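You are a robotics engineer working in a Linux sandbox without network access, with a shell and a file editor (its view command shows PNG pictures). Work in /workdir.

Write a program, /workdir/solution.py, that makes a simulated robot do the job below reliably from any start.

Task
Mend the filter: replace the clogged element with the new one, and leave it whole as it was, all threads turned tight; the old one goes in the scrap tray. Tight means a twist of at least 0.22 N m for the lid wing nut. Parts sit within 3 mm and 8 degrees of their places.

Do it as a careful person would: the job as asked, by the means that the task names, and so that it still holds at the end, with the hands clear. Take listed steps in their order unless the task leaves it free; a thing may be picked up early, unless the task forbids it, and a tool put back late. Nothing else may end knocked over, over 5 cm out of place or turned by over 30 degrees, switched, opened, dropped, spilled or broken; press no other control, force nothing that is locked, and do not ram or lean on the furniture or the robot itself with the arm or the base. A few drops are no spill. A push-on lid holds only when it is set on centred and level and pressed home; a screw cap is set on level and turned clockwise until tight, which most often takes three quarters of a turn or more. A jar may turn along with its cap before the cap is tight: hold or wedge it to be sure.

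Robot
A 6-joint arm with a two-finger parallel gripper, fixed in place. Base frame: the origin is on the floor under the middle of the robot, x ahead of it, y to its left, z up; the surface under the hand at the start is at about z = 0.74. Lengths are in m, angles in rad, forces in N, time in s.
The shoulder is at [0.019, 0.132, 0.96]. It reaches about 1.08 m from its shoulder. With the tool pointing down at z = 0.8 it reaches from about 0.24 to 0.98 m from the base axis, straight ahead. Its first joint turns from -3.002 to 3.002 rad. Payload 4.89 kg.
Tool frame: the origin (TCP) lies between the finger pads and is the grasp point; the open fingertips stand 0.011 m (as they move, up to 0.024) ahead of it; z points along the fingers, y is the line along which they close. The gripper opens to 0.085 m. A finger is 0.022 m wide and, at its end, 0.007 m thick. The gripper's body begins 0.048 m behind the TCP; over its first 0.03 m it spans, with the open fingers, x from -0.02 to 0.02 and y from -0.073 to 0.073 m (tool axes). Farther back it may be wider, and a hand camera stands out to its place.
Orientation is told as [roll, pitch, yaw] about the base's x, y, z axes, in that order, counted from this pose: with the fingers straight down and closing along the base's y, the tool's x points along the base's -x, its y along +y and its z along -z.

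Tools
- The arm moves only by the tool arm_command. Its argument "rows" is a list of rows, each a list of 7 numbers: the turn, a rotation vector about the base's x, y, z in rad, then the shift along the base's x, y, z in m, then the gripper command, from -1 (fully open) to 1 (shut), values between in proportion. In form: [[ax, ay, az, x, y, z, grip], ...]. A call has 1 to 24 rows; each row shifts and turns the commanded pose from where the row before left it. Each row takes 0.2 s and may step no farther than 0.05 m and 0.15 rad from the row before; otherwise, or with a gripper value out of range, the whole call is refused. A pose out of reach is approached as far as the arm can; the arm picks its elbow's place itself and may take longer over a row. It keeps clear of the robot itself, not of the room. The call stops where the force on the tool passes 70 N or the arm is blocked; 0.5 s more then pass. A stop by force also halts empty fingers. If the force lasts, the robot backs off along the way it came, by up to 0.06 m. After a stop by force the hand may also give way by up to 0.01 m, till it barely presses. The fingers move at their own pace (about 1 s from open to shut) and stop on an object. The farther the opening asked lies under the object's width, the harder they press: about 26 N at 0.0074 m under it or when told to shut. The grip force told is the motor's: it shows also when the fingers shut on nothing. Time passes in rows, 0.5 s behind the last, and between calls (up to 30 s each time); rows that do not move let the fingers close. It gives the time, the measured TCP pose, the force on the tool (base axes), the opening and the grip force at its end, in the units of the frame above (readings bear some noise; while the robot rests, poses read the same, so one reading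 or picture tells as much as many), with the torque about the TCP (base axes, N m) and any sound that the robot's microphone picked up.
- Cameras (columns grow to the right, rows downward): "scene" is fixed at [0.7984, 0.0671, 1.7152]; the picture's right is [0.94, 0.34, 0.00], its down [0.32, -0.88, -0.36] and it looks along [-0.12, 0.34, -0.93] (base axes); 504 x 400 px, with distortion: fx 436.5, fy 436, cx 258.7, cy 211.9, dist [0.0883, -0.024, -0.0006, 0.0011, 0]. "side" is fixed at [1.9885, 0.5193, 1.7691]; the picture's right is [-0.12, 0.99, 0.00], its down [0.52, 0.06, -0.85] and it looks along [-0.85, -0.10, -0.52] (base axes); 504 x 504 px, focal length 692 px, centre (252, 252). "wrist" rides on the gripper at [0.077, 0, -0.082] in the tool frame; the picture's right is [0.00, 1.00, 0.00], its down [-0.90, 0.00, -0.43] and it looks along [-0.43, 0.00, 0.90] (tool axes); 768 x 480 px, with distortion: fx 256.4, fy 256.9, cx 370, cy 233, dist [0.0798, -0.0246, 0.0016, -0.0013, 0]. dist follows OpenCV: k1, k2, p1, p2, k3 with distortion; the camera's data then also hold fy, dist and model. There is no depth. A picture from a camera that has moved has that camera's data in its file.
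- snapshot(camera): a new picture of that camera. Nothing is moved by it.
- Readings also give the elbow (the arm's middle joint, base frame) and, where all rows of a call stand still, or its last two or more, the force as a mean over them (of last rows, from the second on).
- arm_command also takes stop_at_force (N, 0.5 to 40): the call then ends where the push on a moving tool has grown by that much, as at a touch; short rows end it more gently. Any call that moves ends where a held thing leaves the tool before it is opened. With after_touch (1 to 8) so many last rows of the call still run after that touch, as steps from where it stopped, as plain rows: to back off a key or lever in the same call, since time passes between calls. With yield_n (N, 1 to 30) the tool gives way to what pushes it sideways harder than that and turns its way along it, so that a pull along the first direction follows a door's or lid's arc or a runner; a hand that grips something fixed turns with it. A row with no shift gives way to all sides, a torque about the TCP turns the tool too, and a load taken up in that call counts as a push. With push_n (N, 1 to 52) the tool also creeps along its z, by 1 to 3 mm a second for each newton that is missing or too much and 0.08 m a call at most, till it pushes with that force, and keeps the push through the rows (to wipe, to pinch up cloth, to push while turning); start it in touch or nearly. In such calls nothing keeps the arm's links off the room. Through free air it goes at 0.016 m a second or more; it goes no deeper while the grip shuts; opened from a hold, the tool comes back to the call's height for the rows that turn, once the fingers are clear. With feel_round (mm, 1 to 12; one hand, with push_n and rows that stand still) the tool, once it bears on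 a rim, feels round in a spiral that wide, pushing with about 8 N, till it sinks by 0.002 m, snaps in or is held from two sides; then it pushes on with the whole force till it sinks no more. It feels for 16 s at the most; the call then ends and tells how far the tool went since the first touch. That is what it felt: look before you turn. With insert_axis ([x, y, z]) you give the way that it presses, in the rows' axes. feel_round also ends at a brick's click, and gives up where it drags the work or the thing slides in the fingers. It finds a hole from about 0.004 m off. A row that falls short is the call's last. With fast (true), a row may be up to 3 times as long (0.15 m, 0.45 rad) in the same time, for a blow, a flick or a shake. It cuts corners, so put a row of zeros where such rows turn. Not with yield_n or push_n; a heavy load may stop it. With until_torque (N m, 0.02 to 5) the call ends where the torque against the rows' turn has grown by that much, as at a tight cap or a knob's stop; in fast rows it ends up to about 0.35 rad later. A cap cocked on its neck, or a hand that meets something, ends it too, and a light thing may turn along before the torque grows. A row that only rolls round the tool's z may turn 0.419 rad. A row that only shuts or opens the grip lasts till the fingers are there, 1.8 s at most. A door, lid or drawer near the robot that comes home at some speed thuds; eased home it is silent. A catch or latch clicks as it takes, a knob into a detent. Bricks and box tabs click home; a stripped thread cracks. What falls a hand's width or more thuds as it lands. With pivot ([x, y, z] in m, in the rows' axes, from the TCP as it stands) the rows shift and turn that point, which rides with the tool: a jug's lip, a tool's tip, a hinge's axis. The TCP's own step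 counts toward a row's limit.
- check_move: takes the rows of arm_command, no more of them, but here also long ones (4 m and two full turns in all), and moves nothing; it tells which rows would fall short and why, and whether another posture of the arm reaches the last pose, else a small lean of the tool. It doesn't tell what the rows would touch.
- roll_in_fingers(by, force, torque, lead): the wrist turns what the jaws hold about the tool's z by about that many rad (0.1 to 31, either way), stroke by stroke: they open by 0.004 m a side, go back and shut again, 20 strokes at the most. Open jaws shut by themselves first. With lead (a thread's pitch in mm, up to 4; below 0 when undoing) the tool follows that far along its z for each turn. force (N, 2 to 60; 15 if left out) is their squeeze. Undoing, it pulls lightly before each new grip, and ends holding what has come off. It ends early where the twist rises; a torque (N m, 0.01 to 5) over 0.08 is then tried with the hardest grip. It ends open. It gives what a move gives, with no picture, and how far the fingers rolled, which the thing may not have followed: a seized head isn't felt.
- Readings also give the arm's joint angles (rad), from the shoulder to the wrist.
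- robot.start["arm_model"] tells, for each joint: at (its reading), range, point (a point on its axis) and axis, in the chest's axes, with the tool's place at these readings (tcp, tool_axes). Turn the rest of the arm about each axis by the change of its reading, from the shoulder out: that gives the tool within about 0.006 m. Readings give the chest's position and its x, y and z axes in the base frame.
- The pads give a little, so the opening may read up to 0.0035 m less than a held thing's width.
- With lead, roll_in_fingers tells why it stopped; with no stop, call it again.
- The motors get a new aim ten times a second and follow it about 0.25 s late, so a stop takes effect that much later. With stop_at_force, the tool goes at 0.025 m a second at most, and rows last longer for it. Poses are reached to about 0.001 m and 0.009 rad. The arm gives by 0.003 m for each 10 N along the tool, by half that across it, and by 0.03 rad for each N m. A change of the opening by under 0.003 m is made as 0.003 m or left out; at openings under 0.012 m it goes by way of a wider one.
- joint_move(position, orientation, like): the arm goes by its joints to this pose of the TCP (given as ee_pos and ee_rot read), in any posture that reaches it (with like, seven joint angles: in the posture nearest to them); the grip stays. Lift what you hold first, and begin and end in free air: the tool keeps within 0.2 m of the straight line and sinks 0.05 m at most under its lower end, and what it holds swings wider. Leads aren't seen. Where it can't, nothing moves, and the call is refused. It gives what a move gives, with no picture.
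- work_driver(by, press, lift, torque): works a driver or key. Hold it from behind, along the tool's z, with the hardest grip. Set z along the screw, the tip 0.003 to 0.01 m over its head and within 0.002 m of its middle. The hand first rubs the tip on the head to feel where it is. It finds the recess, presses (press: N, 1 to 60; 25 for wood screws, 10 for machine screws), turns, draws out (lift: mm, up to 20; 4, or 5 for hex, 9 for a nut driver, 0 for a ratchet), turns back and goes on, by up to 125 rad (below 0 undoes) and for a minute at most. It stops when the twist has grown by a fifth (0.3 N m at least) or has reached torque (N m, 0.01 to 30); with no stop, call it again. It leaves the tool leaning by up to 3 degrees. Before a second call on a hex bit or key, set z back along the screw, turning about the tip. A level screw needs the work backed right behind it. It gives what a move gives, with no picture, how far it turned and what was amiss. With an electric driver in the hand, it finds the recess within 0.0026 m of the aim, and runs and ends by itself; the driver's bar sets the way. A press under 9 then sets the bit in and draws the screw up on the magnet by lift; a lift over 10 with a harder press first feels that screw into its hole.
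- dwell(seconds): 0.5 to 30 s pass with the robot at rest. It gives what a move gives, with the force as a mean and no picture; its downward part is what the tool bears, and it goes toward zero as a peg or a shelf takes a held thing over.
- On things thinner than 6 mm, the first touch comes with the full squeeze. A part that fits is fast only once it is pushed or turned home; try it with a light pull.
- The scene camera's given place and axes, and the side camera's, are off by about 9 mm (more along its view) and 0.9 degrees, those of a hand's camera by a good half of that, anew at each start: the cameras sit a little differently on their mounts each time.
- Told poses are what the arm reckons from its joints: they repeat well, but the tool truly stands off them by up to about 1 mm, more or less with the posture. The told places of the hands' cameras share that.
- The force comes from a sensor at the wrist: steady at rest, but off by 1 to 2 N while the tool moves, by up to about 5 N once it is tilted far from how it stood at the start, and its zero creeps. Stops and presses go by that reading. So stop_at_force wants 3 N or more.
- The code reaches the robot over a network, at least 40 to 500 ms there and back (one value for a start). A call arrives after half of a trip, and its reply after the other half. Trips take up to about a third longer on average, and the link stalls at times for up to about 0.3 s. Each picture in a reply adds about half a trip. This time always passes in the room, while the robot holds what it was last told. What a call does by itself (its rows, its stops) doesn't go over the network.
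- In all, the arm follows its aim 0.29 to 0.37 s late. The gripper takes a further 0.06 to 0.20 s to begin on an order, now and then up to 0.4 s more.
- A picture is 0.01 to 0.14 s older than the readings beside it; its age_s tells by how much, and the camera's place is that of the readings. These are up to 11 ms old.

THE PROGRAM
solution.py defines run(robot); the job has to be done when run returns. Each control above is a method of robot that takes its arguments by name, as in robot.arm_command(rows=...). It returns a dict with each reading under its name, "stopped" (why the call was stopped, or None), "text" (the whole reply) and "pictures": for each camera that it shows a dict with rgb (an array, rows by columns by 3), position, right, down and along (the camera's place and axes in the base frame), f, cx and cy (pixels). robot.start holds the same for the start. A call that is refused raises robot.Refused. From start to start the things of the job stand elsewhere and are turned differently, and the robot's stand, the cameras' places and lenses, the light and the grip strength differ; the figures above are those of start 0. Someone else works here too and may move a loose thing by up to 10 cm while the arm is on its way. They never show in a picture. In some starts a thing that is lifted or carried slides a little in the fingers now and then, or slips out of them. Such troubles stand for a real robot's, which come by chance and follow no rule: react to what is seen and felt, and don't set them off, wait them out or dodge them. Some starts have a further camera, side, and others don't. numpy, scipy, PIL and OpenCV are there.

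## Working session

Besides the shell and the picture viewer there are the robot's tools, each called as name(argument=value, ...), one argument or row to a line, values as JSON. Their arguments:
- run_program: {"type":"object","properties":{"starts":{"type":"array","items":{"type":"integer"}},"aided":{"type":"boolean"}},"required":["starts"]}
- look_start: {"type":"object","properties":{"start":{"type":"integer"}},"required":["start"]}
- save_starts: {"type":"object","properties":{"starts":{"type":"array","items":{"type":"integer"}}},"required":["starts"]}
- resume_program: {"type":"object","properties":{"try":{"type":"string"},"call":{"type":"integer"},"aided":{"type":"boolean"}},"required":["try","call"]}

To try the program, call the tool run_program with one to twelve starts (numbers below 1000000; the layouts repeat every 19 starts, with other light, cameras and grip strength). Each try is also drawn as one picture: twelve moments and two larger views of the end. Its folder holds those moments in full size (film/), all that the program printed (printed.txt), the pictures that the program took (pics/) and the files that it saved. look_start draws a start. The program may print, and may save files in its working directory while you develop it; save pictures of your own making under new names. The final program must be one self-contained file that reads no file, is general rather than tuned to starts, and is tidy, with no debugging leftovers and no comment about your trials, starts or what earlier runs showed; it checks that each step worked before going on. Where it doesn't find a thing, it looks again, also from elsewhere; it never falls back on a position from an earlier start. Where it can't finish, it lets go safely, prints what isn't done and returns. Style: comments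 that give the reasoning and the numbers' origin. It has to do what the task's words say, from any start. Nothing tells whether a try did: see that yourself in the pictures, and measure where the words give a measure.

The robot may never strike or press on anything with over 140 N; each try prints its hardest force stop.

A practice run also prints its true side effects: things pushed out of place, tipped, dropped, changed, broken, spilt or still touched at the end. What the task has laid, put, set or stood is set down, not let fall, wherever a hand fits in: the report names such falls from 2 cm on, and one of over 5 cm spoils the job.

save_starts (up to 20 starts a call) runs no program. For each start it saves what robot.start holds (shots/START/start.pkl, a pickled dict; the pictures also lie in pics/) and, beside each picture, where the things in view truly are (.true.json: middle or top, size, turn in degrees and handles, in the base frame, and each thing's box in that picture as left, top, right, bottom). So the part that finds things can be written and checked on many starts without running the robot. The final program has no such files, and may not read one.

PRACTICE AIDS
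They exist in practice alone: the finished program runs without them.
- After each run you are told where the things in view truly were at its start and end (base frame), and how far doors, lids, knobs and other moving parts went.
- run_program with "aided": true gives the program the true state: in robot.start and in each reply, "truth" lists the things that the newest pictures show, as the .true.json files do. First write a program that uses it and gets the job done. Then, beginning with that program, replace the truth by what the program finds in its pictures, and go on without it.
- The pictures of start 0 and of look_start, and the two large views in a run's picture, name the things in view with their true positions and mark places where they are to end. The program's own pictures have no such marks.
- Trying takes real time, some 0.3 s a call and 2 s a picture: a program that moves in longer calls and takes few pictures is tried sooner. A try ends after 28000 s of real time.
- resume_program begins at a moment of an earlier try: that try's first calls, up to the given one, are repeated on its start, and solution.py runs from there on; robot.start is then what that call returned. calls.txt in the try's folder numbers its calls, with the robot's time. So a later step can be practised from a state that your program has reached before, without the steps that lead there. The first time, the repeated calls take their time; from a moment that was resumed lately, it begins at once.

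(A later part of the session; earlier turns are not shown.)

```bash
cd /workdir && cat src/a_geometry.py src/c_views.py src/d_fit.py src/e_paint.py
```

```text
import itertools
from typing import NamedTuple

import cv2
import numpy as np
from scipy import ndimage
from scipy.optimize import least_squares
from scipy.spatial.transform import Rotation

PI = np.pi
MM = 0.001
X, Y, Z = np.eye(3)


# ----------------------------------------------------------------------------- geometry

def pose(at=(0, 0, 0), turn=(0, 0, 0)):
    """A 4x4 pose from a position and a rotation vector."""
    T = np.eye(4)
    T[:3, :3], T[:3, 3] = Rotation.from_rotvec(turn).as_matrix(), at
    return T


def carry(T, points):
    return np.asarray(points) @ T[:3, :3].T + T[:3, 3]


def inverse(T):
    return np.linalg.inv(T)


def shifted(T, by):
    return pose(by) @ T


def turned(T, turn, about=None):
    """T turned by a rotation vector of the base frame about a point (its own origin if none)."""
    about = T[:3, 3] if about is None else np.asarray(about)
    return pose(about, turn) @ pose(-about) @ T


def turn_between(A, B):
    return Rotation.from_matrix(B[:3, :3] @ A[:3, :3].T).as_rotvec()


def heading(v):
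    return np.arctan2(v[1], v[0])


def wrap(angle, period=2 * PI):
    return (angle + period / 2) % period - period / 2


def length(v):
    return np.linalg.norm(v, axis=-1)


def unit(v):
    return v / (length(v)[..., None] + 1e-12)


class Solid(NamedTuple):
    """A box, or a cylinder about its own z. Everything in the room is built of these."""
    frame: np.ndarray
    half: np.ndarray
    round: bool
    paint: str
    sharp: bool     # whether its edges are true enough to be measured in pictures


def box(x, y, z, paint='', sharp=True, turn=(0, 0, 0)):
    """A box from its (low, high) ranges in mm."""
    low, high = np.array([x, y, z], float).T * MM
    return Solid(pose((low + high) / 2, turn), abs(high - low) / 2, False, paint, sharp)


def cylinder(radius, z, paint='', sharp=True, x=0, y=0):
    """An upright cylinder from its radius and its (low, high) range in mm."""
    return box((x - radius, x + radius), (y - radius, y + radius), z, paint, sharp)._replace(round=True)


def placed(T, solids):
    return [s._replace(frame=T @ s.frame) for s in solids]


def lowest(solids):
    """The height of the solids' lowest point."""
    def drop(s):
        up = abs(s.frame[2, :3])
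        return length(up[:2]) * s.half[0] + up[2] * s.half[2] if s.round else up @ s.half

    return min(s.frame[2, 3] - drop(s) for s in solids)


def cast(solids, origin, rays):
    """For each unit ray from origin: how far it runs to the first solid, and which one (-1: none)."""
    depth, index = np.full(len(rays), np.inf), np.full(len(rays), -1)
    for i, s in enumerate(solids):
        middle = s.frame[:3, 3] - origin
        gap = middle @ middle - s.half @ s.half
        some = np.flatnonzero(rays @ middle >= np.sqrt(gap)) if gap > 0 else np.arange(len(rays))
        o, d = -middle @ s.frame[:3, :3], rays[some] @ s.frame[:3, :3] + 1e-12
        a, b = (-s.half - o) / d, (s.half - o) / d
        near, far = np.minimum(a, b).max(1), np.maximum(a, b).min(1)
        if s.round:
            a, b = d[:, 0] ** 2 + d[:, 1] ** 2, d[:, :2] @ o[:2]
            root = np.sqrt(np.maximum(b * b - a * (o[:2] @ o[:2] - s.half[0] ** 2), 0))
            near, far = np.maximum(near, (-b - root) / a), np.minimum(far, (root - b) / a)
        hit = (near < far) & (near > 0) & (near < depth[some])
        depth[some[hit]], index[some[hit]] = near[hit], i
    return depth, index


def distance(solids, points):
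    """Each point's distance from the nearest solid, below 0 inside it."""
    best = np.full(np.shape(points)[:-1], 1.0)
    for s in solids:
        q = (points - s.frame[:3, 3]) @ s.frame[:3, :3]
        if s.round:
            q = np.stack([np.hypot(q[..., 0], q[..., 1]), q[..., 2]], -1)
        q = abs(q) - s.half[-q.shape[-1]:]
        best = np.minimum(best, length(np.maximum(q, 0)) + np.minimum(q.max(-1), 0))
    return best


def edges(solid, step, eye=None):
    """Points along a solid's edges and their tangents; with eye, a cylinder's two outlines too."""
    def along(half):
        n = max(1, round(2 * half / step))
        return ((np.arange(n) + 0.5) / n * 2 - 1)[:, None] * half

    h, points, tangents = solid.half, [], []
    if solid.round:
        a = along(PI * h[0]) / h[0]
        for side in (1, -1) if h[2] > 0.3 * MM else (1,):
            points.append(h[0] * (np.cos(a) * X + np.sin(a) * Y) + side * h[2] * Z)
            tangents.append(np.cos(a) * Y - np.sin(a) * X)
        o = np.zeros(3) if eye is None else carry(inverse(solid.frame), eye)
        if length(o[:2]) > h[0] and h[2] > step:
            for a in heading(o) + np.array([1, -1]) * np.arccos(h[0] / length(o[:2])):
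                points.append(h[0] * (np.cos(a) * X + np.sin(a) * Y) + along(h[2]) * Z)
                tangents.append(np.broadcast_to(Z, points[-1].shape))
    else:
        for (u, v, w), i, j in itertools.product([(X, Y, Z), (Y, Z, X), (Z, X, Y)], (1, -1), (1, -1)):
            points.append(along(h @ u) * u + h * (i * v + j * w))
            tangents.append(np.broadcast_to(u, points[-1].shape))
    return carry(solid.frame, np.vstack(points)), np.vstack(tangents) @ solid.frame[:3, :3].T


def skin(solids, step):
    """Points all over the solids' surfaces, at most step apart, for reckoning clearance."""
    points = []
    for s in solids:
        grid = [np.linspace(-1, 1, int(np.ceil(2 * h / step)) + 1) for h in s.half]
        q = np.array(list(itertools.product(*grid)))
        q = q[abs(q).max(1) == 1]
        if s.round:
            q[:, :2] = unit(q[:, :2]) * abs(q[:, :2]).max(1, keepdims=True)
        points.append(carry(s.frame, q * s.half))
    return np.vstack(points)


# ----------------------------------------------------------------------------- pictures

class View:
    """One picture with its camera. mount is the camera's offset from where it is told to be."""

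    def __init__(self, picture, mount=None, hand=()):
        self.rgb = np.asarray(picture['rgb'])[..., :3]
        self.size = np.array(self.rgb.shape[1::-1])
        axes = np.array([picture[k] for k in ('right', 'down', 'along')]).T
        self.told = pose(picture['position'], Rotation.from_matrix(axes).as_rotvec())
        self.mount = np.eye(4) if mount is None else mount
        self.hand = list(hand)
        self.focal = np.array([picture['f'], picture.get('fy', picture['f'])])
        # The told centre counts from the picture's corner, array indices from the first pixel's middle.
        self.centre = np.array([picture['cx'], picture['cy']]) - 0.5
        self.dist = np.array(picture.get('dist', np.zeros(5)), float)

    @property
    def frame(self):
        return self.told @ self.mount

    @property
    def eye(self):
        return self.frame[:3, 3]

    def project(self, points):
        """Pixel positions; points behind or far beside the camera land well outside the picture."""
        q = carry(inverse(self.frame), points)
        x, y = np.moveaxis(q[..., :2] / np.maximum(q[..., 2:], 1e-6), -1, 0)
        k1, k2, p1, p2, k3 = self.dist
        r2 = np.minimum(x * x + y * y, 3.2)     # the lens polynomial folds back beyond the corners
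        radial = 1 + r2 * (k1 + r2 * (k2 + r2 * k3))
        bent = np.stack([x * radial + 2 * p1 * x * y + p2 * (r2 + 2 * x * x),
                         y * radial + 2 * p2 * x * y + p1 * (r2 + 2 * y * y)], -1)
        uv = np.clip(bent * self.focal + self.centre, -5000, 5000)
        return np.where((q[..., 2:] > 0.01) & (x * x + y * y < 9)[..., None], uv, -5000)

    def bearings(self, uv):
        """Unit rays through pixels, in the camera's own axes."""
        bent = ((uv - self.centre) / self.focal).reshape(-1, 1, 2)
        flat = cv2.undistortPoints(bent, np.eye(3), self.dist).reshape(-1, 2)
        return unit(np.c_[flat, np.ones(len(flat))])

    def rays(self, uv):
        return self.bearings(uv) @ self.frame[:3, :3].T

    def inside(self, uv, margin=0):
        return ((uv >= margin) & (uv <= self.size - 1 - margin)).all(-1)

    def sees(self, points, solids=(), margin=0):
        """Which points are in the picture and hidden neither by the hand nor by the solids."""
        reach = points - self.eye
        depth, _ = cast(self.hand + list(solids), self.eye, unit(reach))
        return self.inside(self.project(points), margin) & (depth > length(reach) - 1.0 * MM)


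def sample(image, uv):
    """The image's values at an array of pixel positions, rows by columns by 2."""
    return cv2.remap(image, uv.astype(np.float32), None, cv2.INTER_LINEAR, borderMode=cv2.BORDER_REPLICATE)


def calibrate(views):
    """Finds the wrist camera's true place on the hand, and a cloud of points on the things in view.

    The told place is off by some 5 mm and half a degree, and the nuts need better than 1 mm. The
    arm's poses are exact, so the true place is the one with which the two rays to each feature
    seen in two pictures meet.
    """
    sift = cv2.SIFT_create(contrastThreshold=0.015, enable_precise_upscale=True)
    features = []
    for view in views:
        keys, codes = sift.detectAndCompute(cv2.cvtColor(view.rgb, cv2.COLOR_RGB2GRAY), None)
        small = [i for i, k in enumerate(keys) if k.size < 12]      # large blobs have no exact middle
        features.append((view.bearings(np.array([keys[i].pt for i in small])), codes[small]))
    pairs = [(i, j, features[i][0][a.queryIdx], features[j][0][a.trainIdx])
             for i, j in itertools.combinations(range(len(views)), 2)
             for a, b in cv2.BFMatcher().knnMatch(features[i][1], features[j][1], k=2)
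             if a.distance < 0.75 * b.distance]
    i, j, first, second = map(np.array, zip(*pairs))
    told = np.array([view.told for view in views])

    def meet(x):
        frames = told @ pose(x[:3], x[3:])
        a, b = (np.einsum('nij,nj->ni', frames[k, :3, :3], d) for k, d in ((i, first), (j, second)))
        base, normal = frames[j, :3, 3] - frames[i, :3, 3], np.cross(a, b)
        sine = length(normal) + 1e-9
        s, t = ((np.cross(base, d) * normal).sum(1) / sine ** 2 for d in (b, a))
        miss = (base * normal).sum(1) / sine / (np.hypot(s, t) + 1e-9) * views[0].focal[0]
        sound = (np.minimum(s, t) > 0.05) & (s < 2) & (sine > 0.05)
        return miss, frames[i, :3, 3] + a * s[:, None], sound, sine

    # Features on the fingers stay at the same pixel; they and plain mismatches are left out.
    x = np.zeros(6)
    miss, _, sound, _ = meet(x)
    keep = sound & (abs(miss) < 12) & (length(first - second) > 0.02)
    for scale in (3, 1, 0.4):
        x = least_squares(lambda x: meet(x)[0][keep], x, loss='cauchy', f_scale=scale, x_scale=0.01).x
    miss, points, _, sine = meet(x)
    return pose(x[:3], x[3:]), points[keep & (abs(miss) < 0.5) & (sine > 0.15)]


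def contrast_image(view):
    """Brightness and two colour differences, scaled so that exposure doesn't matter."""
    rgb = cv2.GaussianBlur(view.rgb.astype(np.float32), (0, 0), 0.6)
    mix = np.array([[0.3, 0.5, 0.2], [1, -1, 0], [0.4, 0.4, -0.8]], np.float32)
    return rgb @ mix.T / np.float32(np.median(rgb) + 20)


def edge_profiles(view, solids, others, reach):
    """For the solids' visible edge points: how strong an edge the picture has at each offset across.

    Gives the points, each one's change of offset (px) for a metre's motion, the offsets and strengths.
    """
    scale = length(solids[0].frame[:3, 3] - view.eye) / view.focal[0]
    found = [edges(s, 3 * scale, view.eye) for s in solids if s.sharp]
    points, tangents = (np.vstack(x) for x in zip(*found))
    seen = view.sees(points, list(solids) + list(others), margin=3)
    points, tangents = points[seen], tangents[seen]
    offsets = np.arange(-reach, reach + 0.1, 0.5)
    if not len(points):
        return points, points, offsets, np.zeros((0, len(offsets)))
    uv = view.project(points)
    motion = np.stack([(view.project(points + 1e-4 * axis) - uv) / 1e-4 for axis in (X, Y, Z)], -1)
    along = unit(np.einsum('nij,nj->ni', motion, tangents))
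    across = along[:, ::-1] * (1, -1)
    if not hasattr(view, 'contrast'):
        view.contrast = contrast_image(view)
    line = uv[:, None] + across[:, None] * np.arange(-reach - 0.5, reach + 0.6, 0.5)[:, None]
    values = sum(sample(view.contrast, line + k * along[:, None]) for k in (-1.2, 0, 1.2)) / 3
    return points, np.einsum('ni,nij->nj', across, motion), offsets, length(values[:, 2:] - values[:, :-2])


def fit_edges(shape, T, views, others, slack, axes=np.eye(3), reach=6):
    """Moves a shape from the pose T till its edges lie on those in the pictures.

    slack is how far it may be off: three shifts (m) and three turns (rad), along the given axes.
    Gives the pose and the share of its visible edges that the pictures bear out.
    """
    slack, origin, total = np.array(slack, float), T[:3, 3], np.zeros(6)
    for spreads in ((reach / 2, reach / 3), (reach / 4, 1.2), (1.0, 0.7)):
        rows, peaks, places = [], [], []
        for view in views:
            points, push, offsets, strength = edge_profiles(view, placed(T, shape), others, reach)
            rows.append(np.c_[push @ axes, np.cross(points - origin, push) @ axes])
            # Each ridge of a profile is a candidate, placed by a parabola through its three samples.
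            left, middle, right = strength[:, :-2], strength[:, 1:-1], strength[:, 2:]
            ridge = (middle > left) & (middle >= right)
            peaks.append(ridge * middle ** 2 / (middle ** 2 + EDGE_STEP ** 2))
            places.append(offsets[1:-1] + ridge * 0.25 * (right - left) / (abs(2 * middle - left - right) + 1e-9))
        J, peaks, places = np.vstack(rows), np.vstack(peaks), np.vstack(places)
        if len(J) < 10:
            return T, 0.0
        step = np.zeros(6)
        for spread in np.repeat(spreads, 4):
            weight = peaks * np.exp(-0.5 * ((places - (J @ step)[:, None]) / spread) ** 2)
            support = weight.max(1)
            weight /= weight.sum(1, keepdims=True) + 0.3
            # Neighbouring points share their errors, so about eight count as one.
            trust = weight.sum(1) / (8 * spread ** 2)
            pull = (weight * places).sum(1) / (8 * spread ** 2)
            step = np.linalg.solve(J.T * trust @ J + np.diag(slack ** -2), J.T @ pull - total / slack ** 2)
        total += step
        T = shifted(turned(T, axes @ step[3:], origin), axes @ step[:3])
        origin = origin + axes @ step[:3]
    return T, float(support.mean())


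EDGE_STEP = 0.06


def ramp(x, low, high):
    return np.clip((x - low) / (high - low), 0, 1)


def paint_maps(view):
    """How much each pixel looks like each paint, from 0 to 1.

    Colours are log ratios counted from the brown of bench and floor, which takes out the light's
    colour and strength. From there green lies at a = -0.4, red at a = +0.55, yellow at b = -0.75,
    bare steel at a = -0.17, b = +0.17, and the clogged pleats at a quarter of the brightness.
    """
    if not hasattr(view, 'paints'):
        r, g, b = np.moveaxis(np.log(cv2.GaussianBlur(view.rgb.astype(np.float32), (0, 0), 0.8) + 6), -1, 0)
        a, b, light = r - g, b - g, (r + g + b) / 3
        brown = (abs(a - 0.2) < 0.15) & (abs(b + 0.25) < 0.2) & (light > np.median(light) - 0.5)
        a, b, light = (x - np.median(x[brown] if brown.any() else x) for x in (a, b, light))
        green = ramp(-a, 0.15, 0.28) * ramp(-a - b, 0.12, 0.25)
        view.paints = {
            'green': green,
            'red': ramp(a + b, 0.25, 0.45) * ramp(light, -1.5, -1.1),
            'yellow': ramp(-b, 0.25, 0.45) * (1 - green),
            'steel': ramp(b - a, 0.10, 0.25) * ramp(b, 0.04, 0.12) * (1 - green),
            'dark': ramp(-light, 0.7, 1.05) * (1 - green),
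            'glare': ramp(view.rgb.min(-1).astype(np.float32), 225, 245)}
    return view.paints


def plane_grid(centre, radius, cell, z):
    steps = np.arange(-radius, radius + cell / 2, cell)
    x, y = np.meshgrid(centre[0] + steps, centre[1] + steps)
    return np.stack([x, y, np.full_like(x, z)], -1)


def seen_cells(view, grid, solids=()):
    return view.sees(grid.reshape(-1, 3), solids, margin=4).reshape(grid.shape[:2])


class Bench:
    """A map of the bench top: how far each place is from the edge, and from things or glare.

    The floor beside the bench has the same colour, so colour only tells where nothing stands. That
    a cell is on the bench at all is told by its grain looking the same from several places.
    """
    CELL, RADIUS = 2.5 * MM, 0.5

    def __init__(self, views, centre, z):
        self.z, self.grid = z, plane_grid(centre, self.RADIUS, self.CELL, z)
        grains, plain, glare = [], False, 0
        for view in views:
            uv, seen = view.project(self.grid), seen_cells(view, self.grid)
            brown = seen & (sample(sum(paint_maps(view).values()), uv) < 0.5)
            light = sample(np.log(cv2.GaussianBlur(view.rgb.mean(-1, dtype=np.float32), (0, 0), 0.7) + 6), uv)
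            grain = ndimage.gaussian_filter(light, 0.6) - ndimage.gaussian_filter(light, 1.5)
            # Only the sign counts, so that one strong edge can't outvote the grain.
            grains.append(np.sign(grain) * ndimage.binary_erosion(brown, iterations=2))
            plain, glare = plain | brown, glare + seen * sample(paint_maps(view)['glare'], uv)
        power = sum(g * g for g in grains)
        alike, most = (ndimage.gaussian_filter(x ** 2 - power, 6) for x in (sum(grains), sum(map(abs, grains))))
        alike /= most + 2
        patches, _ = ndimage.label(ndimage.binary_opening(plain & (alike > 0.13), iterations=5))
        largest = patches == np.bincount(patches[patches > 0], minlength=2).argmax()
        top = np.zeros(plain.shape, np.uint8)
        if largest.any():
            cv2.fillConvexPoly(top, cv2.convexHull(np.argwhere(largest)[:, ::-1].astype(np.int32)), 1)
        # The smoothing lets the bench seem up to 15 mm larger than it is.
        self.inland = ndimage.distance_transform_edt(np.pad(top, 1))[1:-1, 1:-1] * self.CELL - 15 * MM
        taken = ndimage.binary_opening(~plain | (alike < 0.06) | (glare > 0.3 * len(views)))
        self.room = ndimage.distance_transform_edt(~taken) * self.CELL

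    def at(self, layer, points):
        cells = (np.asarray(points)[..., 1::-1] - self.grid[0, 0, 1::-1]) / self.CELL
        return ndimage.map_coordinates(layer, cells.reshape(-1, 2).T, order=1).reshape(cells.shape[:-1])


def find_leaflet(cloud, centre, z):
    """The leaflet, which leans on its stand behind the filter, as solids; none if there isn't one.

    Its print gives most of the cloud's points above the bench, all in one steep plane. The sheet is
    A3 (420 by 297 mm); where its ends weren't seen, it is taken to reach as far as it could.
    """
    points = cloud[(cloud[:, 2] > z + 0.02) & (length(cloud - centre) < 0.65)]
    on = np.zeros(len(points), bool)
    for trio in np.random.default_rng(0).integers(max(len(points), 1), size=(400 * (len(points) > 30), 3)):
        a, b, c = points[trio]
        normal = unit(np.cross(b - a, c - a))
        near = abs((points - a) @ normal) < 3 * MM
        if 0.1 < abs(normal[2]) < 0.8 and near.sum() > on.sum():
            on = near
    if on.sum() < 30:
        return []
    middle = points[on].mean(0)
    normal = np.linalg.svd(points[on] - middle, full_matrices=False)[2][2]
    normal *= np.sign(normal[2])
    right = unit(np.cross(Z, normal))
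    up = np.cross(normal, right)
    sheet = pose(middle - up * (middle[2] - z) / up[2])
    sheet[:3, :3] = np.c_[right, up, normal]
    low, high = np.percentile((points[on] - middle) @ right, (1, 99)) / MM
    span = (min(low - 15, high - 410), max(high + 15, low + 410))
    foot = pose(sheet[:3, 3], heading(right) * Z)
    return (placed(sheet, [box(span, (0, 300), (-12, 0), sharp=False)])
            + placed(foot, [box(span, (12, 195), (0, 20), sharp=False), box(span, (120, 195), (0, 220), sharp=False)]))
```

```bash
cd /workdir && cat src/f_search.py dev/tail.py dev/topple.py dev/check.py dev/sum.sh dev/top.sh
```

```text
# ----------------------------------------------------------------------------- finding things

class Hold(NamedTuple):
    """A way to take a part, in the part's frame; lengths in mm.

    The hand may pitch about the line on which it closes, since that leaves the pads flat on the part.
    15 and 30 degrees reach far or hemmed-in parts. 62 degrees suit a lying one: the hand leans 28
    degrees to take it, which its camera just allows, and 62 degrees the other way to stand it up.
    Where there is no room for that lean, 90 degrees take a lying part from straight above.
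    """
    width: float
    at: tuple                   # the point between the pads
    depth: float                # how far the fingertips reach past that point
    turn: tuple = (0, 0, 0)     # of the hand, from pointing down the part's axis and closing along its y
    pitches: tuple = (0, 15, -15, 30, -30, 62, -62, 90, -90)


class Kind(NamedTuple):
    """A kind of part. Its origin is the middle of its underside, z its axis."""
    name: str
    shape: list
    height: float
    radius: float       # half its greatest width
    period: float       # it looks the same after this turn about its axis; 0 if it is round
    lying: tuple = ()   # the tilts about its x at which it rests when it has fallen over
    rock: float = 0     # from this tilt it rocks back onto its foot
    draw: float = 0     # how far it has to be lifted to be out of its seat
    play: float = 0     # how far it can be off its seat's middle
    keyed: bool = False     # whether its seat fixes its turn
    faint: bool = False     # whether, when it lies, its outline is too faint to be followed in one picture
    holds: tuple = ()       # the first is the one it is fitted with

    @property
    def foot(self):
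        """The radius on which it stands."""
        return self.holds[0].width / 2 * MM

    def middle(self, T):
        return carry(T, Z * self.height / 2)

    def levelled(self, T, like):
        """The pose T, but with the height and tilt of the pose like."""
        middle = self.middle(like)
        return shifted(turned(like, Z * turn_between(like, T)[2], middle), (self.middle(T) - middle) * (1, 1, 0))

    def spins(self):
        """Turns from which to begin a fit, since one that begins 4 mm off at the rim may stick."""
        return np.array([0, 1, -1]) * 4.5 * MM / self.radius if self.period else [0]

    def rests(self, propped=False):
        """Its poses at rest, in a frame on the support under its middle. Propped up, it may lean any way."""
        spins = [pose(turn=a * Z) for a in np.arange(0, self.period or 0.1, PI / 12)]
        poses, tilts = [] if propped else spins, np.arange(1, 7) * PI / 6 if propped else self.lying
        for tilt, spin in itertools.product(tilts, spins[::3] if propped else spins[:1]):
            T = pose(turn=tilt * X) @ spin @ pose(-self.height / 2 * Z)
            T[2, 3] -= lowest(placed(T, self.shape))
            poses = poses + [pose(turn=a * Z) @ T for a in np.arange(0, 2 * PI, PI / 12)]
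        return poses


def pixel_grid(low, high, stride):
    return np.stack(np.meshgrid(*(np.arange(a, b, stride) for a, b in zip(low, high))), -1).astype(float)


def clue_maps(view, shape, others):
    """The picture's maps of a shape's paints, less what the hand and known things account for."""
    paints = {s.paint for s in shape} - {'any'}
    known = view.hand + list(others)
    uv = pixel_grid((0.5, 0.5), view.size, 2)
    _, index = cast(known, view.eye, view.rays(uv.reshape(-1, 2)))
    alike = np.array([s.paint in paints | {'any', ''} for s in known] + [False])[index].reshape(uv.shape[:2])
    free = ~cv2.resize(ndimage.binary_dilation(alike).astype(np.uint8), tuple(view.size)).astype(bool)
    return {paint: paint_maps(view)[paint] * free for paint in paints}, free


def match(view, clues, solids, play=0):
    """How well the solids' paints agree with the picture, at the best shift of up to play metres.

    The score is the mean of the right paint inside their outline, less that in a band around it.
    Gives the score and the pixel shift.
    """
    corners = view.project(skin(solids, 1.0))
    extent = np.ptp(corners, axis=0).max()
    if extent > 900 or not view.inside(corners.mean(0)):
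        return -1, np.zeros(2)
    stride = max(1.0, extent / 50)
    band = max(2, round(0.1 * extent / stride))
    low, high = corners.min(0) - band * stride, corners.max(0) + band * stride
    uv = pixel_grid(low, high, stride)
    index = cast(solids + view.hand, view.eye, view.rays(uv.reshape(-1, 2)))[1].reshape(uv.shape[:2])
    painted = np.array([s.paint for s in solids] + ['any'] * (len(view.hand) + 1))[index]
    around = ndimage.binary_dilation((index >= 0) & (index < len(solids)), iterations=band) & (index < 0)
    cells = int(play * view.focal[0] / length(solids[0].frame[:3, 3] - view.eye) / stride)
    wide = uv[0, 0] + stride * (pixel_grid((0, 0), np.add(uv.shape[1::-1], 2 * cells), 1) - cells)
    score = 0
    for paint, clue in clues.items():
        weights = (painted == paint) / ((painted != 'any').sum() + 1) - around / (around.sum() + 1)
        seen = sample(clue, wide) * view.inside(wide)
        score = score + cv2.matchTemplate(seen.astype(np.float32), weights.astype(np.float32), cv2.TM_CCORR)
    _, best, _, at = cv2.minMaxLoc(score)
    return best, (np.array(at) - cells) * stride


RESTING = (10 * MM, 10 * MM, 0.3 * MM, 0.002, 0.002, 0.3)      # the slack of a part that stands on something
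PROPPED = (10 * MM, 10 * MM, 10 * MM, 0.2, 0.2, 0.2)           # and of one that leans on something
ALL_SPINS = np.arange(0, PI, PI / 12)


def blobs(views, clues, paint, size, centre, radius, z):
    """The middles of the clearest spots of a paint, about size in radius, on the level z."""
    cell = max(size / 6, 2 * MM)
    grid = plane_grid(centre, radius + size, cell, z)
    sums, counts = 0, 0.5
    for view, (maps, free) in zip(views, clues):
        uv = view.project(grid)
        seen = view.inside(uv) * sample(free.astype(np.float32), uv)
        sums, counts = sums + seen * sample(maps[paint], uv), counts + seen
    spot = np.subtract(*(ndimage.gaussian_filter(sums / counts, s * size / cell) for s in (0.4, 1.1)))
    peaks = (spot == ndimage.maximum_filter(spot, int(size / cell) | 1)) & (spot > 0.02)
    peaks &= length(grid[..., :2] - centre[:2]) < radius
    return grid[peaks][np.argsort(-spot[peaks])[:6]]


def search(kind, views, others, centre, radius, z, propped=False):
    """Poses in which the pictures show a part resting at the height z near centre, the best first.

    Each comes with its colour score and the share of its edges that are borne out.
    """
    size = max(kind.radius, kind.height / 2)
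    clues = [clue_maps(view, kind.shape, others) for view in views]
    seeds = []
    for paint in sorted(clues[0][0]):
        level = max((s for s in kind.shape if s.paint == paint), key=lambda s: s.half.prod()).frame[2, 3]
        for seed in blobs(views, clues, paint, kind.radius, centre, radius, z + level):
            if all(length((seed - other)[:2]) > kind.radius for other, _ in seeds):
                seeds.append((seed, paint))

    def judge(T):
        good = [k for k, view in enumerate(views) if view.sees(kind.middle(T)[None], others, 10)[0]]
        scores = [match(views[k], clues[k][0], placed(T, kind.shape), size / 8)[0] for k in good]
        return sum(scores) / max(len(good), 1), [views[k] for k in good]

    found, slack = [], PROPPED if propped else RESTING
    for seed, paint in seeds:
        # The picture that shows the spot most plainly proposes two poses for each tilt.
        patch = plane_grid(seed, kind.radius / 2, kind.radius / 8, seed[2])
        plain = [(view.inside(view.project(patch)) * sample(maps[paint], view.project(patch))).mean()
                 * view.inside(view.project(seed), 40) / length(view.eye - seed) ** 0.5
                 for view, (maps, _) in zip(views, clues)]
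        view, maps, tries = views[np.argmax(plain)], clues[np.argmax(plain)][0], {}
        for rest in kind.rests(propped):
            T = pose((*seed[:2], z)) @ rest
            score, shift = match(view, maps, placed(T, kind.shape), size)
            middle = kind.middle(T)
            ray = view.rays(view.project(middle) + shift)[0]
            T = shifted(T, view.eye + ray * (middle[2] - view.eye[2]) / ray[2] - middle)
            tries.setdefault(round(T[2, 2], 2), []).append((score, T))
        guesses = [(*judge(T), T) for alike in tries.values()
                   for score, T in sorted(alike, key=lambda t: -t[0])[:2] if score > 0.1]
        for score, good, T in sorted(guesses, key=lambda guess: -guess[0])[:4]:
            if score > 0.05:
                # Glare can hide some of the paint and so put the guess off; a wider fit makes up for that.
                fits = [fit_edges(kind.shape, U, good, others, slack)
                        for U in (T, fit_edges(kind.shape, T, good, others, slack, reach=14)[0])]
                fitted, support = max(fits, key=lambda fit: fit[1])
                found.append((fitted if propped else kind.levelled(fitted, T), judge(fitted)[0], support))
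    return sorted(found, key=lambda f: -f[1] - f[2])


def upright(T):
    return T[2, 2] > np.cos(0.3)


def stack(*layers):
    return [s for T, shape in layers for s in placed(T, shape)]


# Seats, in the housing's frame; the spring's is in the element's.
STUDS = [pose((58 * MM * i, 0, 136 * MM)) for i in BOTH]
LID_SEAT, ELEMENT_SEAT, SPRING_SEAT = pose(100 * MM * Z), pose(12 * MM * Z), pose(108 * MM * Z)
TRAY_FLOOR = pose(4 * MM * Z)

# The first holds keep the fingertips 1.5 mm or more above what the part stands on, or above the bowl's
# rim. A wing nut is held by its hub with the wings between the pads, or else by the wings' tips. Fallen
# over, it rests on the side of its hub, or on the hub's edge and those tips, which leaves the fingers
# less depth. The tilts to rock from are 12 degrees short of those at which the parts topple.
BY_TIPS = PI / 2 * Z
KINDS = dict(
    closed=Kind('filter', HOUSING + placed(LID_SEAT, LID), 158 * MM, 70 * MM, PI),
    housing=Kind('housing', HOUSING, 150 * MM, 70 * MM, PI),
    tray=Kind('scrap tray', TRAY, 35 * MM, 75 * MM, PI),
    lid=Kind('lid', LID, 58 * MM, 69 * MM, PI, draw=51 * MM, play=1 * MM, keyed=True,
             holds=(Hold(68, (0, 0, 22), 12.4),)),
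    nut=Kind('wing nut', NUT, 21 * MM, 20 * MM, PI, lying=(PI / 2, np.radians(119)), rock=np.radians(28),
             draw=15 * MM, play=0.05 * MM,
             holds=(Hold(16.5, (0, 0, 10), 8), Hold(39.5, (0, 0, 16), 7, BY_TIPS, (0, 15, -15, 30, -30)),
                    Hold(39.5, (0, 0, 12), 5.5, BY_TIPS, (90,)), Hold(39.5, (0, 0, 8.5), 1.7, BY_TIPS, (90,)),
                    Hold(39.5, (0, 0, 12), 4, BY_TIPS, (120, -120)))),
    spring=Kind('spring', SPRING, 13 * MM, 10.5 * MM, 0, lying=(PI / 2,), rock=np.radians(42),
                draw=4 * MM, play=2 * MM, faint=True,
                holds=(Hold(21, (0, 0, 10), 8.3, pitches=(0, 15, -15, 30, -30, 62, 90)),)),
    old=Kind('clogged element', element('dark', 'any'), 112 * MM, 24.6 * MM, 0, lying=(PI / 2,), rock=np.radians(10),
             draw=88 * MM, play=2 * MM, holds=(Hold(49.3, (0, 0, 102), 10),)))
KINDS['new'] = KINDS['old']._replace(name='new element', shape=element('yellow', 'steel'))


# ============================================================================= development logging
import functools, pickle, time, traceback
np.set_printoptions(precision=1, suppress=True, linewidth=250)
class DEV:
    log = None; n = 0; depth = 0; truth = []; job = None; t = 0; meta = []; last = {}
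def say(*a):
    print('%3d %4.0f' % (DEV.n, DEV.t), ' ' * DEV.depth, *a, file=DEV.log, flush=True)
TRUE_NAMES = {'housing': 'filter housing', 'lid': 'filter lid', 'wing nut': 'lid wing nut', 'spring': 'filter spring', 'scrap tray': 'scrap tray', 'new element': 'new element', 'clogged element': 'clogged element'}
def versus(part, T=None):
    T = part.T if T is None else T
    m = part.kind.middle(T)
    L = [t for t in DEV.truth if t['name'] == TRUE_NAMES[part.kind.name]]
    if not L: return ''
    t = min(L, key=lambda t: length(t['centre'] - m)); c = np.array(t['centre'])
    if part.kind.name == 'housing': c = c - carry(pose(turn=np.radians(t['yaw']) * Z), [0, .0028, 0])
    return 'err %s yaw %.1f tilt %s' % ((m - c) * 1000, np.degrees(wrap(heading(T[:3, 0]) - np.radians(t['yaw']), PI)) if part.kind.period else 0, t['tilt'])
class Spy:
    def __init__(s, robot):
        s.r = robot; s.Refused = robot.Refused; s.start = robot.start; DEV.truth = robot.start.get('truth') or []
    def arm_command(s, **k):
        r = s.r.arm_command(**k); DEV.n += 1; DEV.t = r['time']; DEV.last = r
        rows = np.array(k['rows']); opt = {a: b for a, b in k.items() if a != 'rows'}
        extra = [x[:150] for x in r['text'].split('\n') if x.split(':')[0] not in ('time','ee_pos','ee_rot','contact_force','moment','width','grasp_force','joint angles','elbow','chest position','chest axes',"joints allow a turn about the tool's z of",'mean force') and 'as much as' not in x]
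        say('  .', len(rows), 'd', rows[:, 3:6].sum(0) * 1000, 'r %.2f' % rows[:, 2].sum(), opt or '', '->', np.array(r['ee_pos']) * 1000, 'w %.1f' % (r['width'] * 1000), 'F', np.array(r['contact_force']), 'Mz %.2f q6 %.2f' % (r['moment'][2], r['joint angles'][6]), *extra)
        return r
    def snapshot(s, **k):
        r = s.r.snapshot(**k); DEV.n += 1; DEV.truth = r.get('truth') or []
        l = DEV.last or s.start
        DEV.meta.append(dict(n=DEV.n, cam=k['camera'], truth=DEV.truth, stack=[f.name for f in traceback.extract_stack()], held=DEV.job.held and (DEV.job.held.kind.name, DEV.job.held.local.copy()), **{a: l[a] for a in ('ee_pos', 'ee_rot', 'width')}))
        return r
def traced(cls, name):
    f = getattr(cls, name)
    @functools.wraps(f)
    def g(self, *a, **k):
        say('>', name, *[x.kind.name for x in a if isinstance(x, Part)]); DEV.depth += 1; t = time.process_time()
        try: r = f(self, *a, **k)
        except (Setback, Unfinished) as e:
            if not hasattr(e, 'told'): e.told = 1; say('!!', type(e).__name__, e)
            raise
        finally: DEV.depth -= 1
        if name == 'choose_grip' and r[1]: say('= cost %.2f' % r[0], 'opening %.0f' % (r[1].opening * 1000), 'working', r[1].working, 'cpu %.1f' % (time.process_time() - t))
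        if name == 'choose_spot': say('= spot', carry(inverse(self.housing.T), r[:3, 3]) * 1000, 'cpu %.1f' % (time.process_time() - t))
        if name in ('take', 'let_go', 'survey', 'find'): 
            pickle.dump({k: v for k, v in vars(self).items() if k != 'arm'} | {'mount': self.arm.mount}, open('/dev/null', 'wb')) if 0 else None
        return r
    setattr(cls, name, g)
for _n in 'find reach pick fetch park set_down insert let_go choose_spot'.split(): traced(Handler, _n)
for _n in 'survey unscrew screw_on tighten take_off scrap fit fit_lid recover withdraw leave'.split(): traced(Job, _n)
_fit = fit_edges
def fit_edges(shape, T, views, others, slack, axes=np.eye(3), reach=6):
    r = _fit(shape, T, views, others, slack, axes, reach); DEV.fit = r; return r
_colour = Scene.colour
def colour(self, part, T, view):
    DEV.colour = _colour(self, part, T, view); 
    if traceback.extract_stack()[-2].name == 'reach': say('colour at grip %.2f' % DEV.colour)
    return DEV.colour
Scene.colour = colour
_measure = Scene.measure
def measure(self, part, views, spins=None):
    r = _measure(self, part, views, spins)
    if traceback.extract_stack()[-2].name == "sightings": say("sighting", part.kind.name, "seated" if part.on else "loose", r[0][:3, 3] * 1000, "%.2f" % r[1], versus(part, r[0]))
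    return r
Scene.measure = measure
_track = Scene.track
def track(self, part, views, spins=None):
    b = part.T; DEV.colour = 0; r = _track(self, part, views, spins)
    say('track' if r else 'TRACK FAILED', part.kind.name, len(views), 'pic', len(DEV.meta), 's %.2f c %.2f' % (DEV.fit[1], DEV.colour), 'moved', (DEV.fit[0] - b)[:3, 3] * 1000, '%.1f' % np.degrees(turn_between(b, DEV.fit[0])[2]), versus(part)); return r
Scene.track = track
_cands = Scene.candidates
def candidates(self, part, views, places, propped=False):
    t = time.process_time(); r = _cands(self, part, views, places, propped)
    say('candidates', 'PROPPED' * propped, part.kind.name, [(T[:3, 3] * 1000, '%.0f' % np.degrees(np.arccos(min(T[2, 2], 1))), versus(part, T)) for T in r[:3]], 'cpu %.1f' % (time.process_time() - t)); return r
Scene.candidates = candidates
_look = Handler.look
def look(self):
    b = self.held and self.held.T; v = _look(self)
    if self.held:
        T, s = DEV.fit; R = self.arm.T[:3, :3]; k = self.held.kind
        say('inhand', k.name, 'pic', len(DEV.meta), 's %.2f' % s, (k.middle(T) - k.middle(b)) @ R * 1000, np.degrees(turn_between(b, T) @ R), 'working' if self.grip.working else 'NOT WORKING', versus(self.held))
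    return v
Handler.look = look
_grip = Handler.choose_grip
def choose_grip(self, part, grips, wrist=None):
    t = time.process_time(); r = _grip(self, part, grips, wrist)
    if part in self.scene.parts: say('grip', *(('working' if r.working else 'raising' if r.raising else 'exact' if r.exact else 'ROUGH', 'width %.0f opening %.0f' % (r.width * 1000, r.opening * 1000), 'lean %.0f' % np.degrees(length(lean_and_yaw(part.T @ r.tool)[0]))) if r else ('NONE',)), 'cpu %.1f' % (time.process_time() - t))
    return r
Handler.choose_grip = choose_grip
def state_of(job):
    names = dict(housing=job.housing, lid=job.lid, spring=job.spring, old=job.old, new=job.new, tray=job.tray, nut0=job.nuts[0], nut1=job.nuts[1])
    return dict(n=DEV.n, z=job.scene.z, mount=job.arm.mount, leaflet=[tuple(s) for s in job.scene.leaflet], parts={k: (p.T, p.on is job.housing) for k, p in names.items()}, opening=job.arm.opening)
_attempt = Job.attempt
def attempt(self, step):
    r = _attempt(self, step); DEV.states.append(state_of(self)); say('STEP DONE', len(DEV.states))
    if len(DEV.states) == 1: pickle.dump(({k: (v.astype(np.float32) if k != 'z' else v) for k, v in vars(self.bench).items()}, DEV.start['arm_model'], {k: DEV.start[k] for k in ('chest position', 'chest axes')}), open('bench.pkl', 'wb'))
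    return r
Job.attempt = attempt
_init = Job.__init__
def init(self, robot): _init(self, robot); DEV.job = self
Job.__init__ = init
_run = run
def run(robot):
    DEV.log = open('log.txt', 'w'); DEV.n = DEV.depth = 0; DEV.meta = []; DEV.states = []; DEV.start = robot.start; DEV.last = {}
    try: _run(Spy(robot))
    except Exception:
        say(traceback.format_exc()); print(traceback.format_exc()[-600:])
    finally: pickle.dump((DEV.meta, DEV.states), open('meta.pkl', 'wb'))


# ============================================================================= development: topple parts and stand them up again
def topple(job, part, rng):
    arm = job.arm
    job.fetch(part)
    for _ in range(600):
        spot = job.housing.T[:3, 3] + [*rng.uniform(-0.22, 0.22, 2), 0]
        if job.bench.at(job.bench.inland, spot) < 0.09 or distance(job.scene.solids(), spot + 0.02 * Z) < 0.03: continue
        small = part.kind.height < 0.05
        tool = tool_pose(spot, rng.uniform(0, 7)) @ pose(turn=rng.choice([-1, 1]) * (rng.uniform(1.0, 1.2) * X if part in job.nuts else (1.1 if small else 0.6) * Y))
        tool = shifted(tool, Z * (job.scene.z + 0.008 - min(lowest(placed(tool @ part.local, part.kind.shape)), lowest(placed(tool, fingers(0.06) + knuckles(0.06) + WRIST)))))
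        if lowest(placed(tool @ part.local, part.kind.shape)) < job.scene.z + 0.035 and job.route(tool): break
    else: raise Setback('harness found no spot')
    job.travel([tool]); say('TOPPLE', part.kind.name)
    arm.grip(0.06 if part.kind.height < 0.05 else 0.085); arm.retreat(0.06); arm.held_width = 0
    job.recover()
    say('FOUND', part.kind.name, versus(part))
def stand(job, part):
    job.fetch(part); job.park(); say('STOOD', part.kind.name, versus(part))
def cycle(job, part, rng):
    try:
        topple(job, part, rng); job.attempt(lambda: stand(job, part))
    except (Unfinished, Setback) as e:
        say('CYCLE FAILED', part.kind.name, e); job.dead.append(part); job.withdraw()
        if job.held: job.park()
        if part not in job.scene.parts: job.scene.add(part, pose((3, 3, 0.74)))
def test_steps(job):
    rng = np.random.default_rng(int(np.asarray(DEV.start['pictures']['wrist']['rgb']).sum())); job.dead = []
    order = [job.spring, job.nuts[0], job.spring, job.nuts[1], job.spring, job.new, job.nuts[0], job.nuts[1]]
    return _steps(job)[:5] + [('cycle', lambda p=p: p in job.dead or cycle(job, p, rng)) for p in order]
_steps = Job.steps
Job.steps = test_steps


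# ============================================================================= development: breakaway test, injected drops
INJECT = 0.12
CHECK = False
def breakaway(job):
    for nut in job.nuts:
        job.reach(nut, wrist=1.0); job.squeeze(nut); L = []
        for _ in range(17):
            job.arm.roll(0.04); L.append(job.arm.twist)
        say('BREAKAWAY %.2f' % -min(L), np.round(np.array(L) * 100))
        job.arm.grip(job.grip.opening); job.arm.go(backed(job.arm.T, 0.07), GUARDED)
_steps = Job.steps
Job.steps = lambda self: _steps(self) + [('check', lambda: breakaway(self))] * (CHECK and bool(DEV.start.get('truth')))
_cmd = Spy.arm_command
def arm_command(s, **k):
    job = DEV.job
    if not hasattr(s, 'rng'): s.rng = np.random.default_rng(int(np.asarray(s.start['pictures']['wrist']['rgb']).sum())); s.drops = 0
    rows = np.array(k['rows'])
    if INJECT and job.held and job.arm.held_width and len(k) == 1 and len(rows) > 2 and abs(rows[:, 3:6]).sum() > 0.02 and s.drops < 4 and s.rng.random() < INJECT:
        n = s.rng.integers(1, len(rows)); s.drops += 1
        rows = np.vstack([rows[:n + 1], np.zeros((5, 7))]); rows[:, 6] = 1
        rows[max(n - 2, 0):n + 1, 6] = max(1 - 2 * (job.arm.width + 0.012) / 0.085, -1)
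        say('INJECTED DROP', job.held.kind.name); k = dict(rows=rows[:24].tolist())
        r = _cmd(s, **k); r['stopped'] = 'left the tool'; return r
    return _cmd(s, **k)
Spy.arm_command = arm_command
#!/bin/bash
# sum.sh RUNPREFIX : short report of each try
for d in /workdir/runs/$1*; do echo "== $(basename $d) steps $(grep -c 'STEP DONE' $d/log.txt) t $(tail -1 $d/log.txt | awk '{print $2}')"; grep -h '!!\|TRACK FAILED\|NOT WORKING\|BREAKAWAY\|INJECTED\|feel_round\|Traceback\|Error\|> find\|sound\|crack' $d/log.txt | sed 's/  */ /g; s/-> \[.*Mz/Mz/; s/the commanded pose.*//; s/the tool went since the first touch//; s/{.push_n.: 6, //; s/\. 3 d \[0. 0. 0.\] r 0.00//' | cut -c1-${2:-150}; done
for d in runs/$1*; do echo == $d; grep -h 'FOUND\|STOOD\|CYCLE\|!!\|TRACK FAILED\|Error\|grip ROUGH\|out of reach' $d/log.txt | sed 's/  */ /g; s/\. .* out of reach, approached as far as the arm can//' | cut -c1-100 | awk '{k=$3 $4 $5 $6; if (k==p) c++; else c=0; p=k; if (c<2) print}'; done
```

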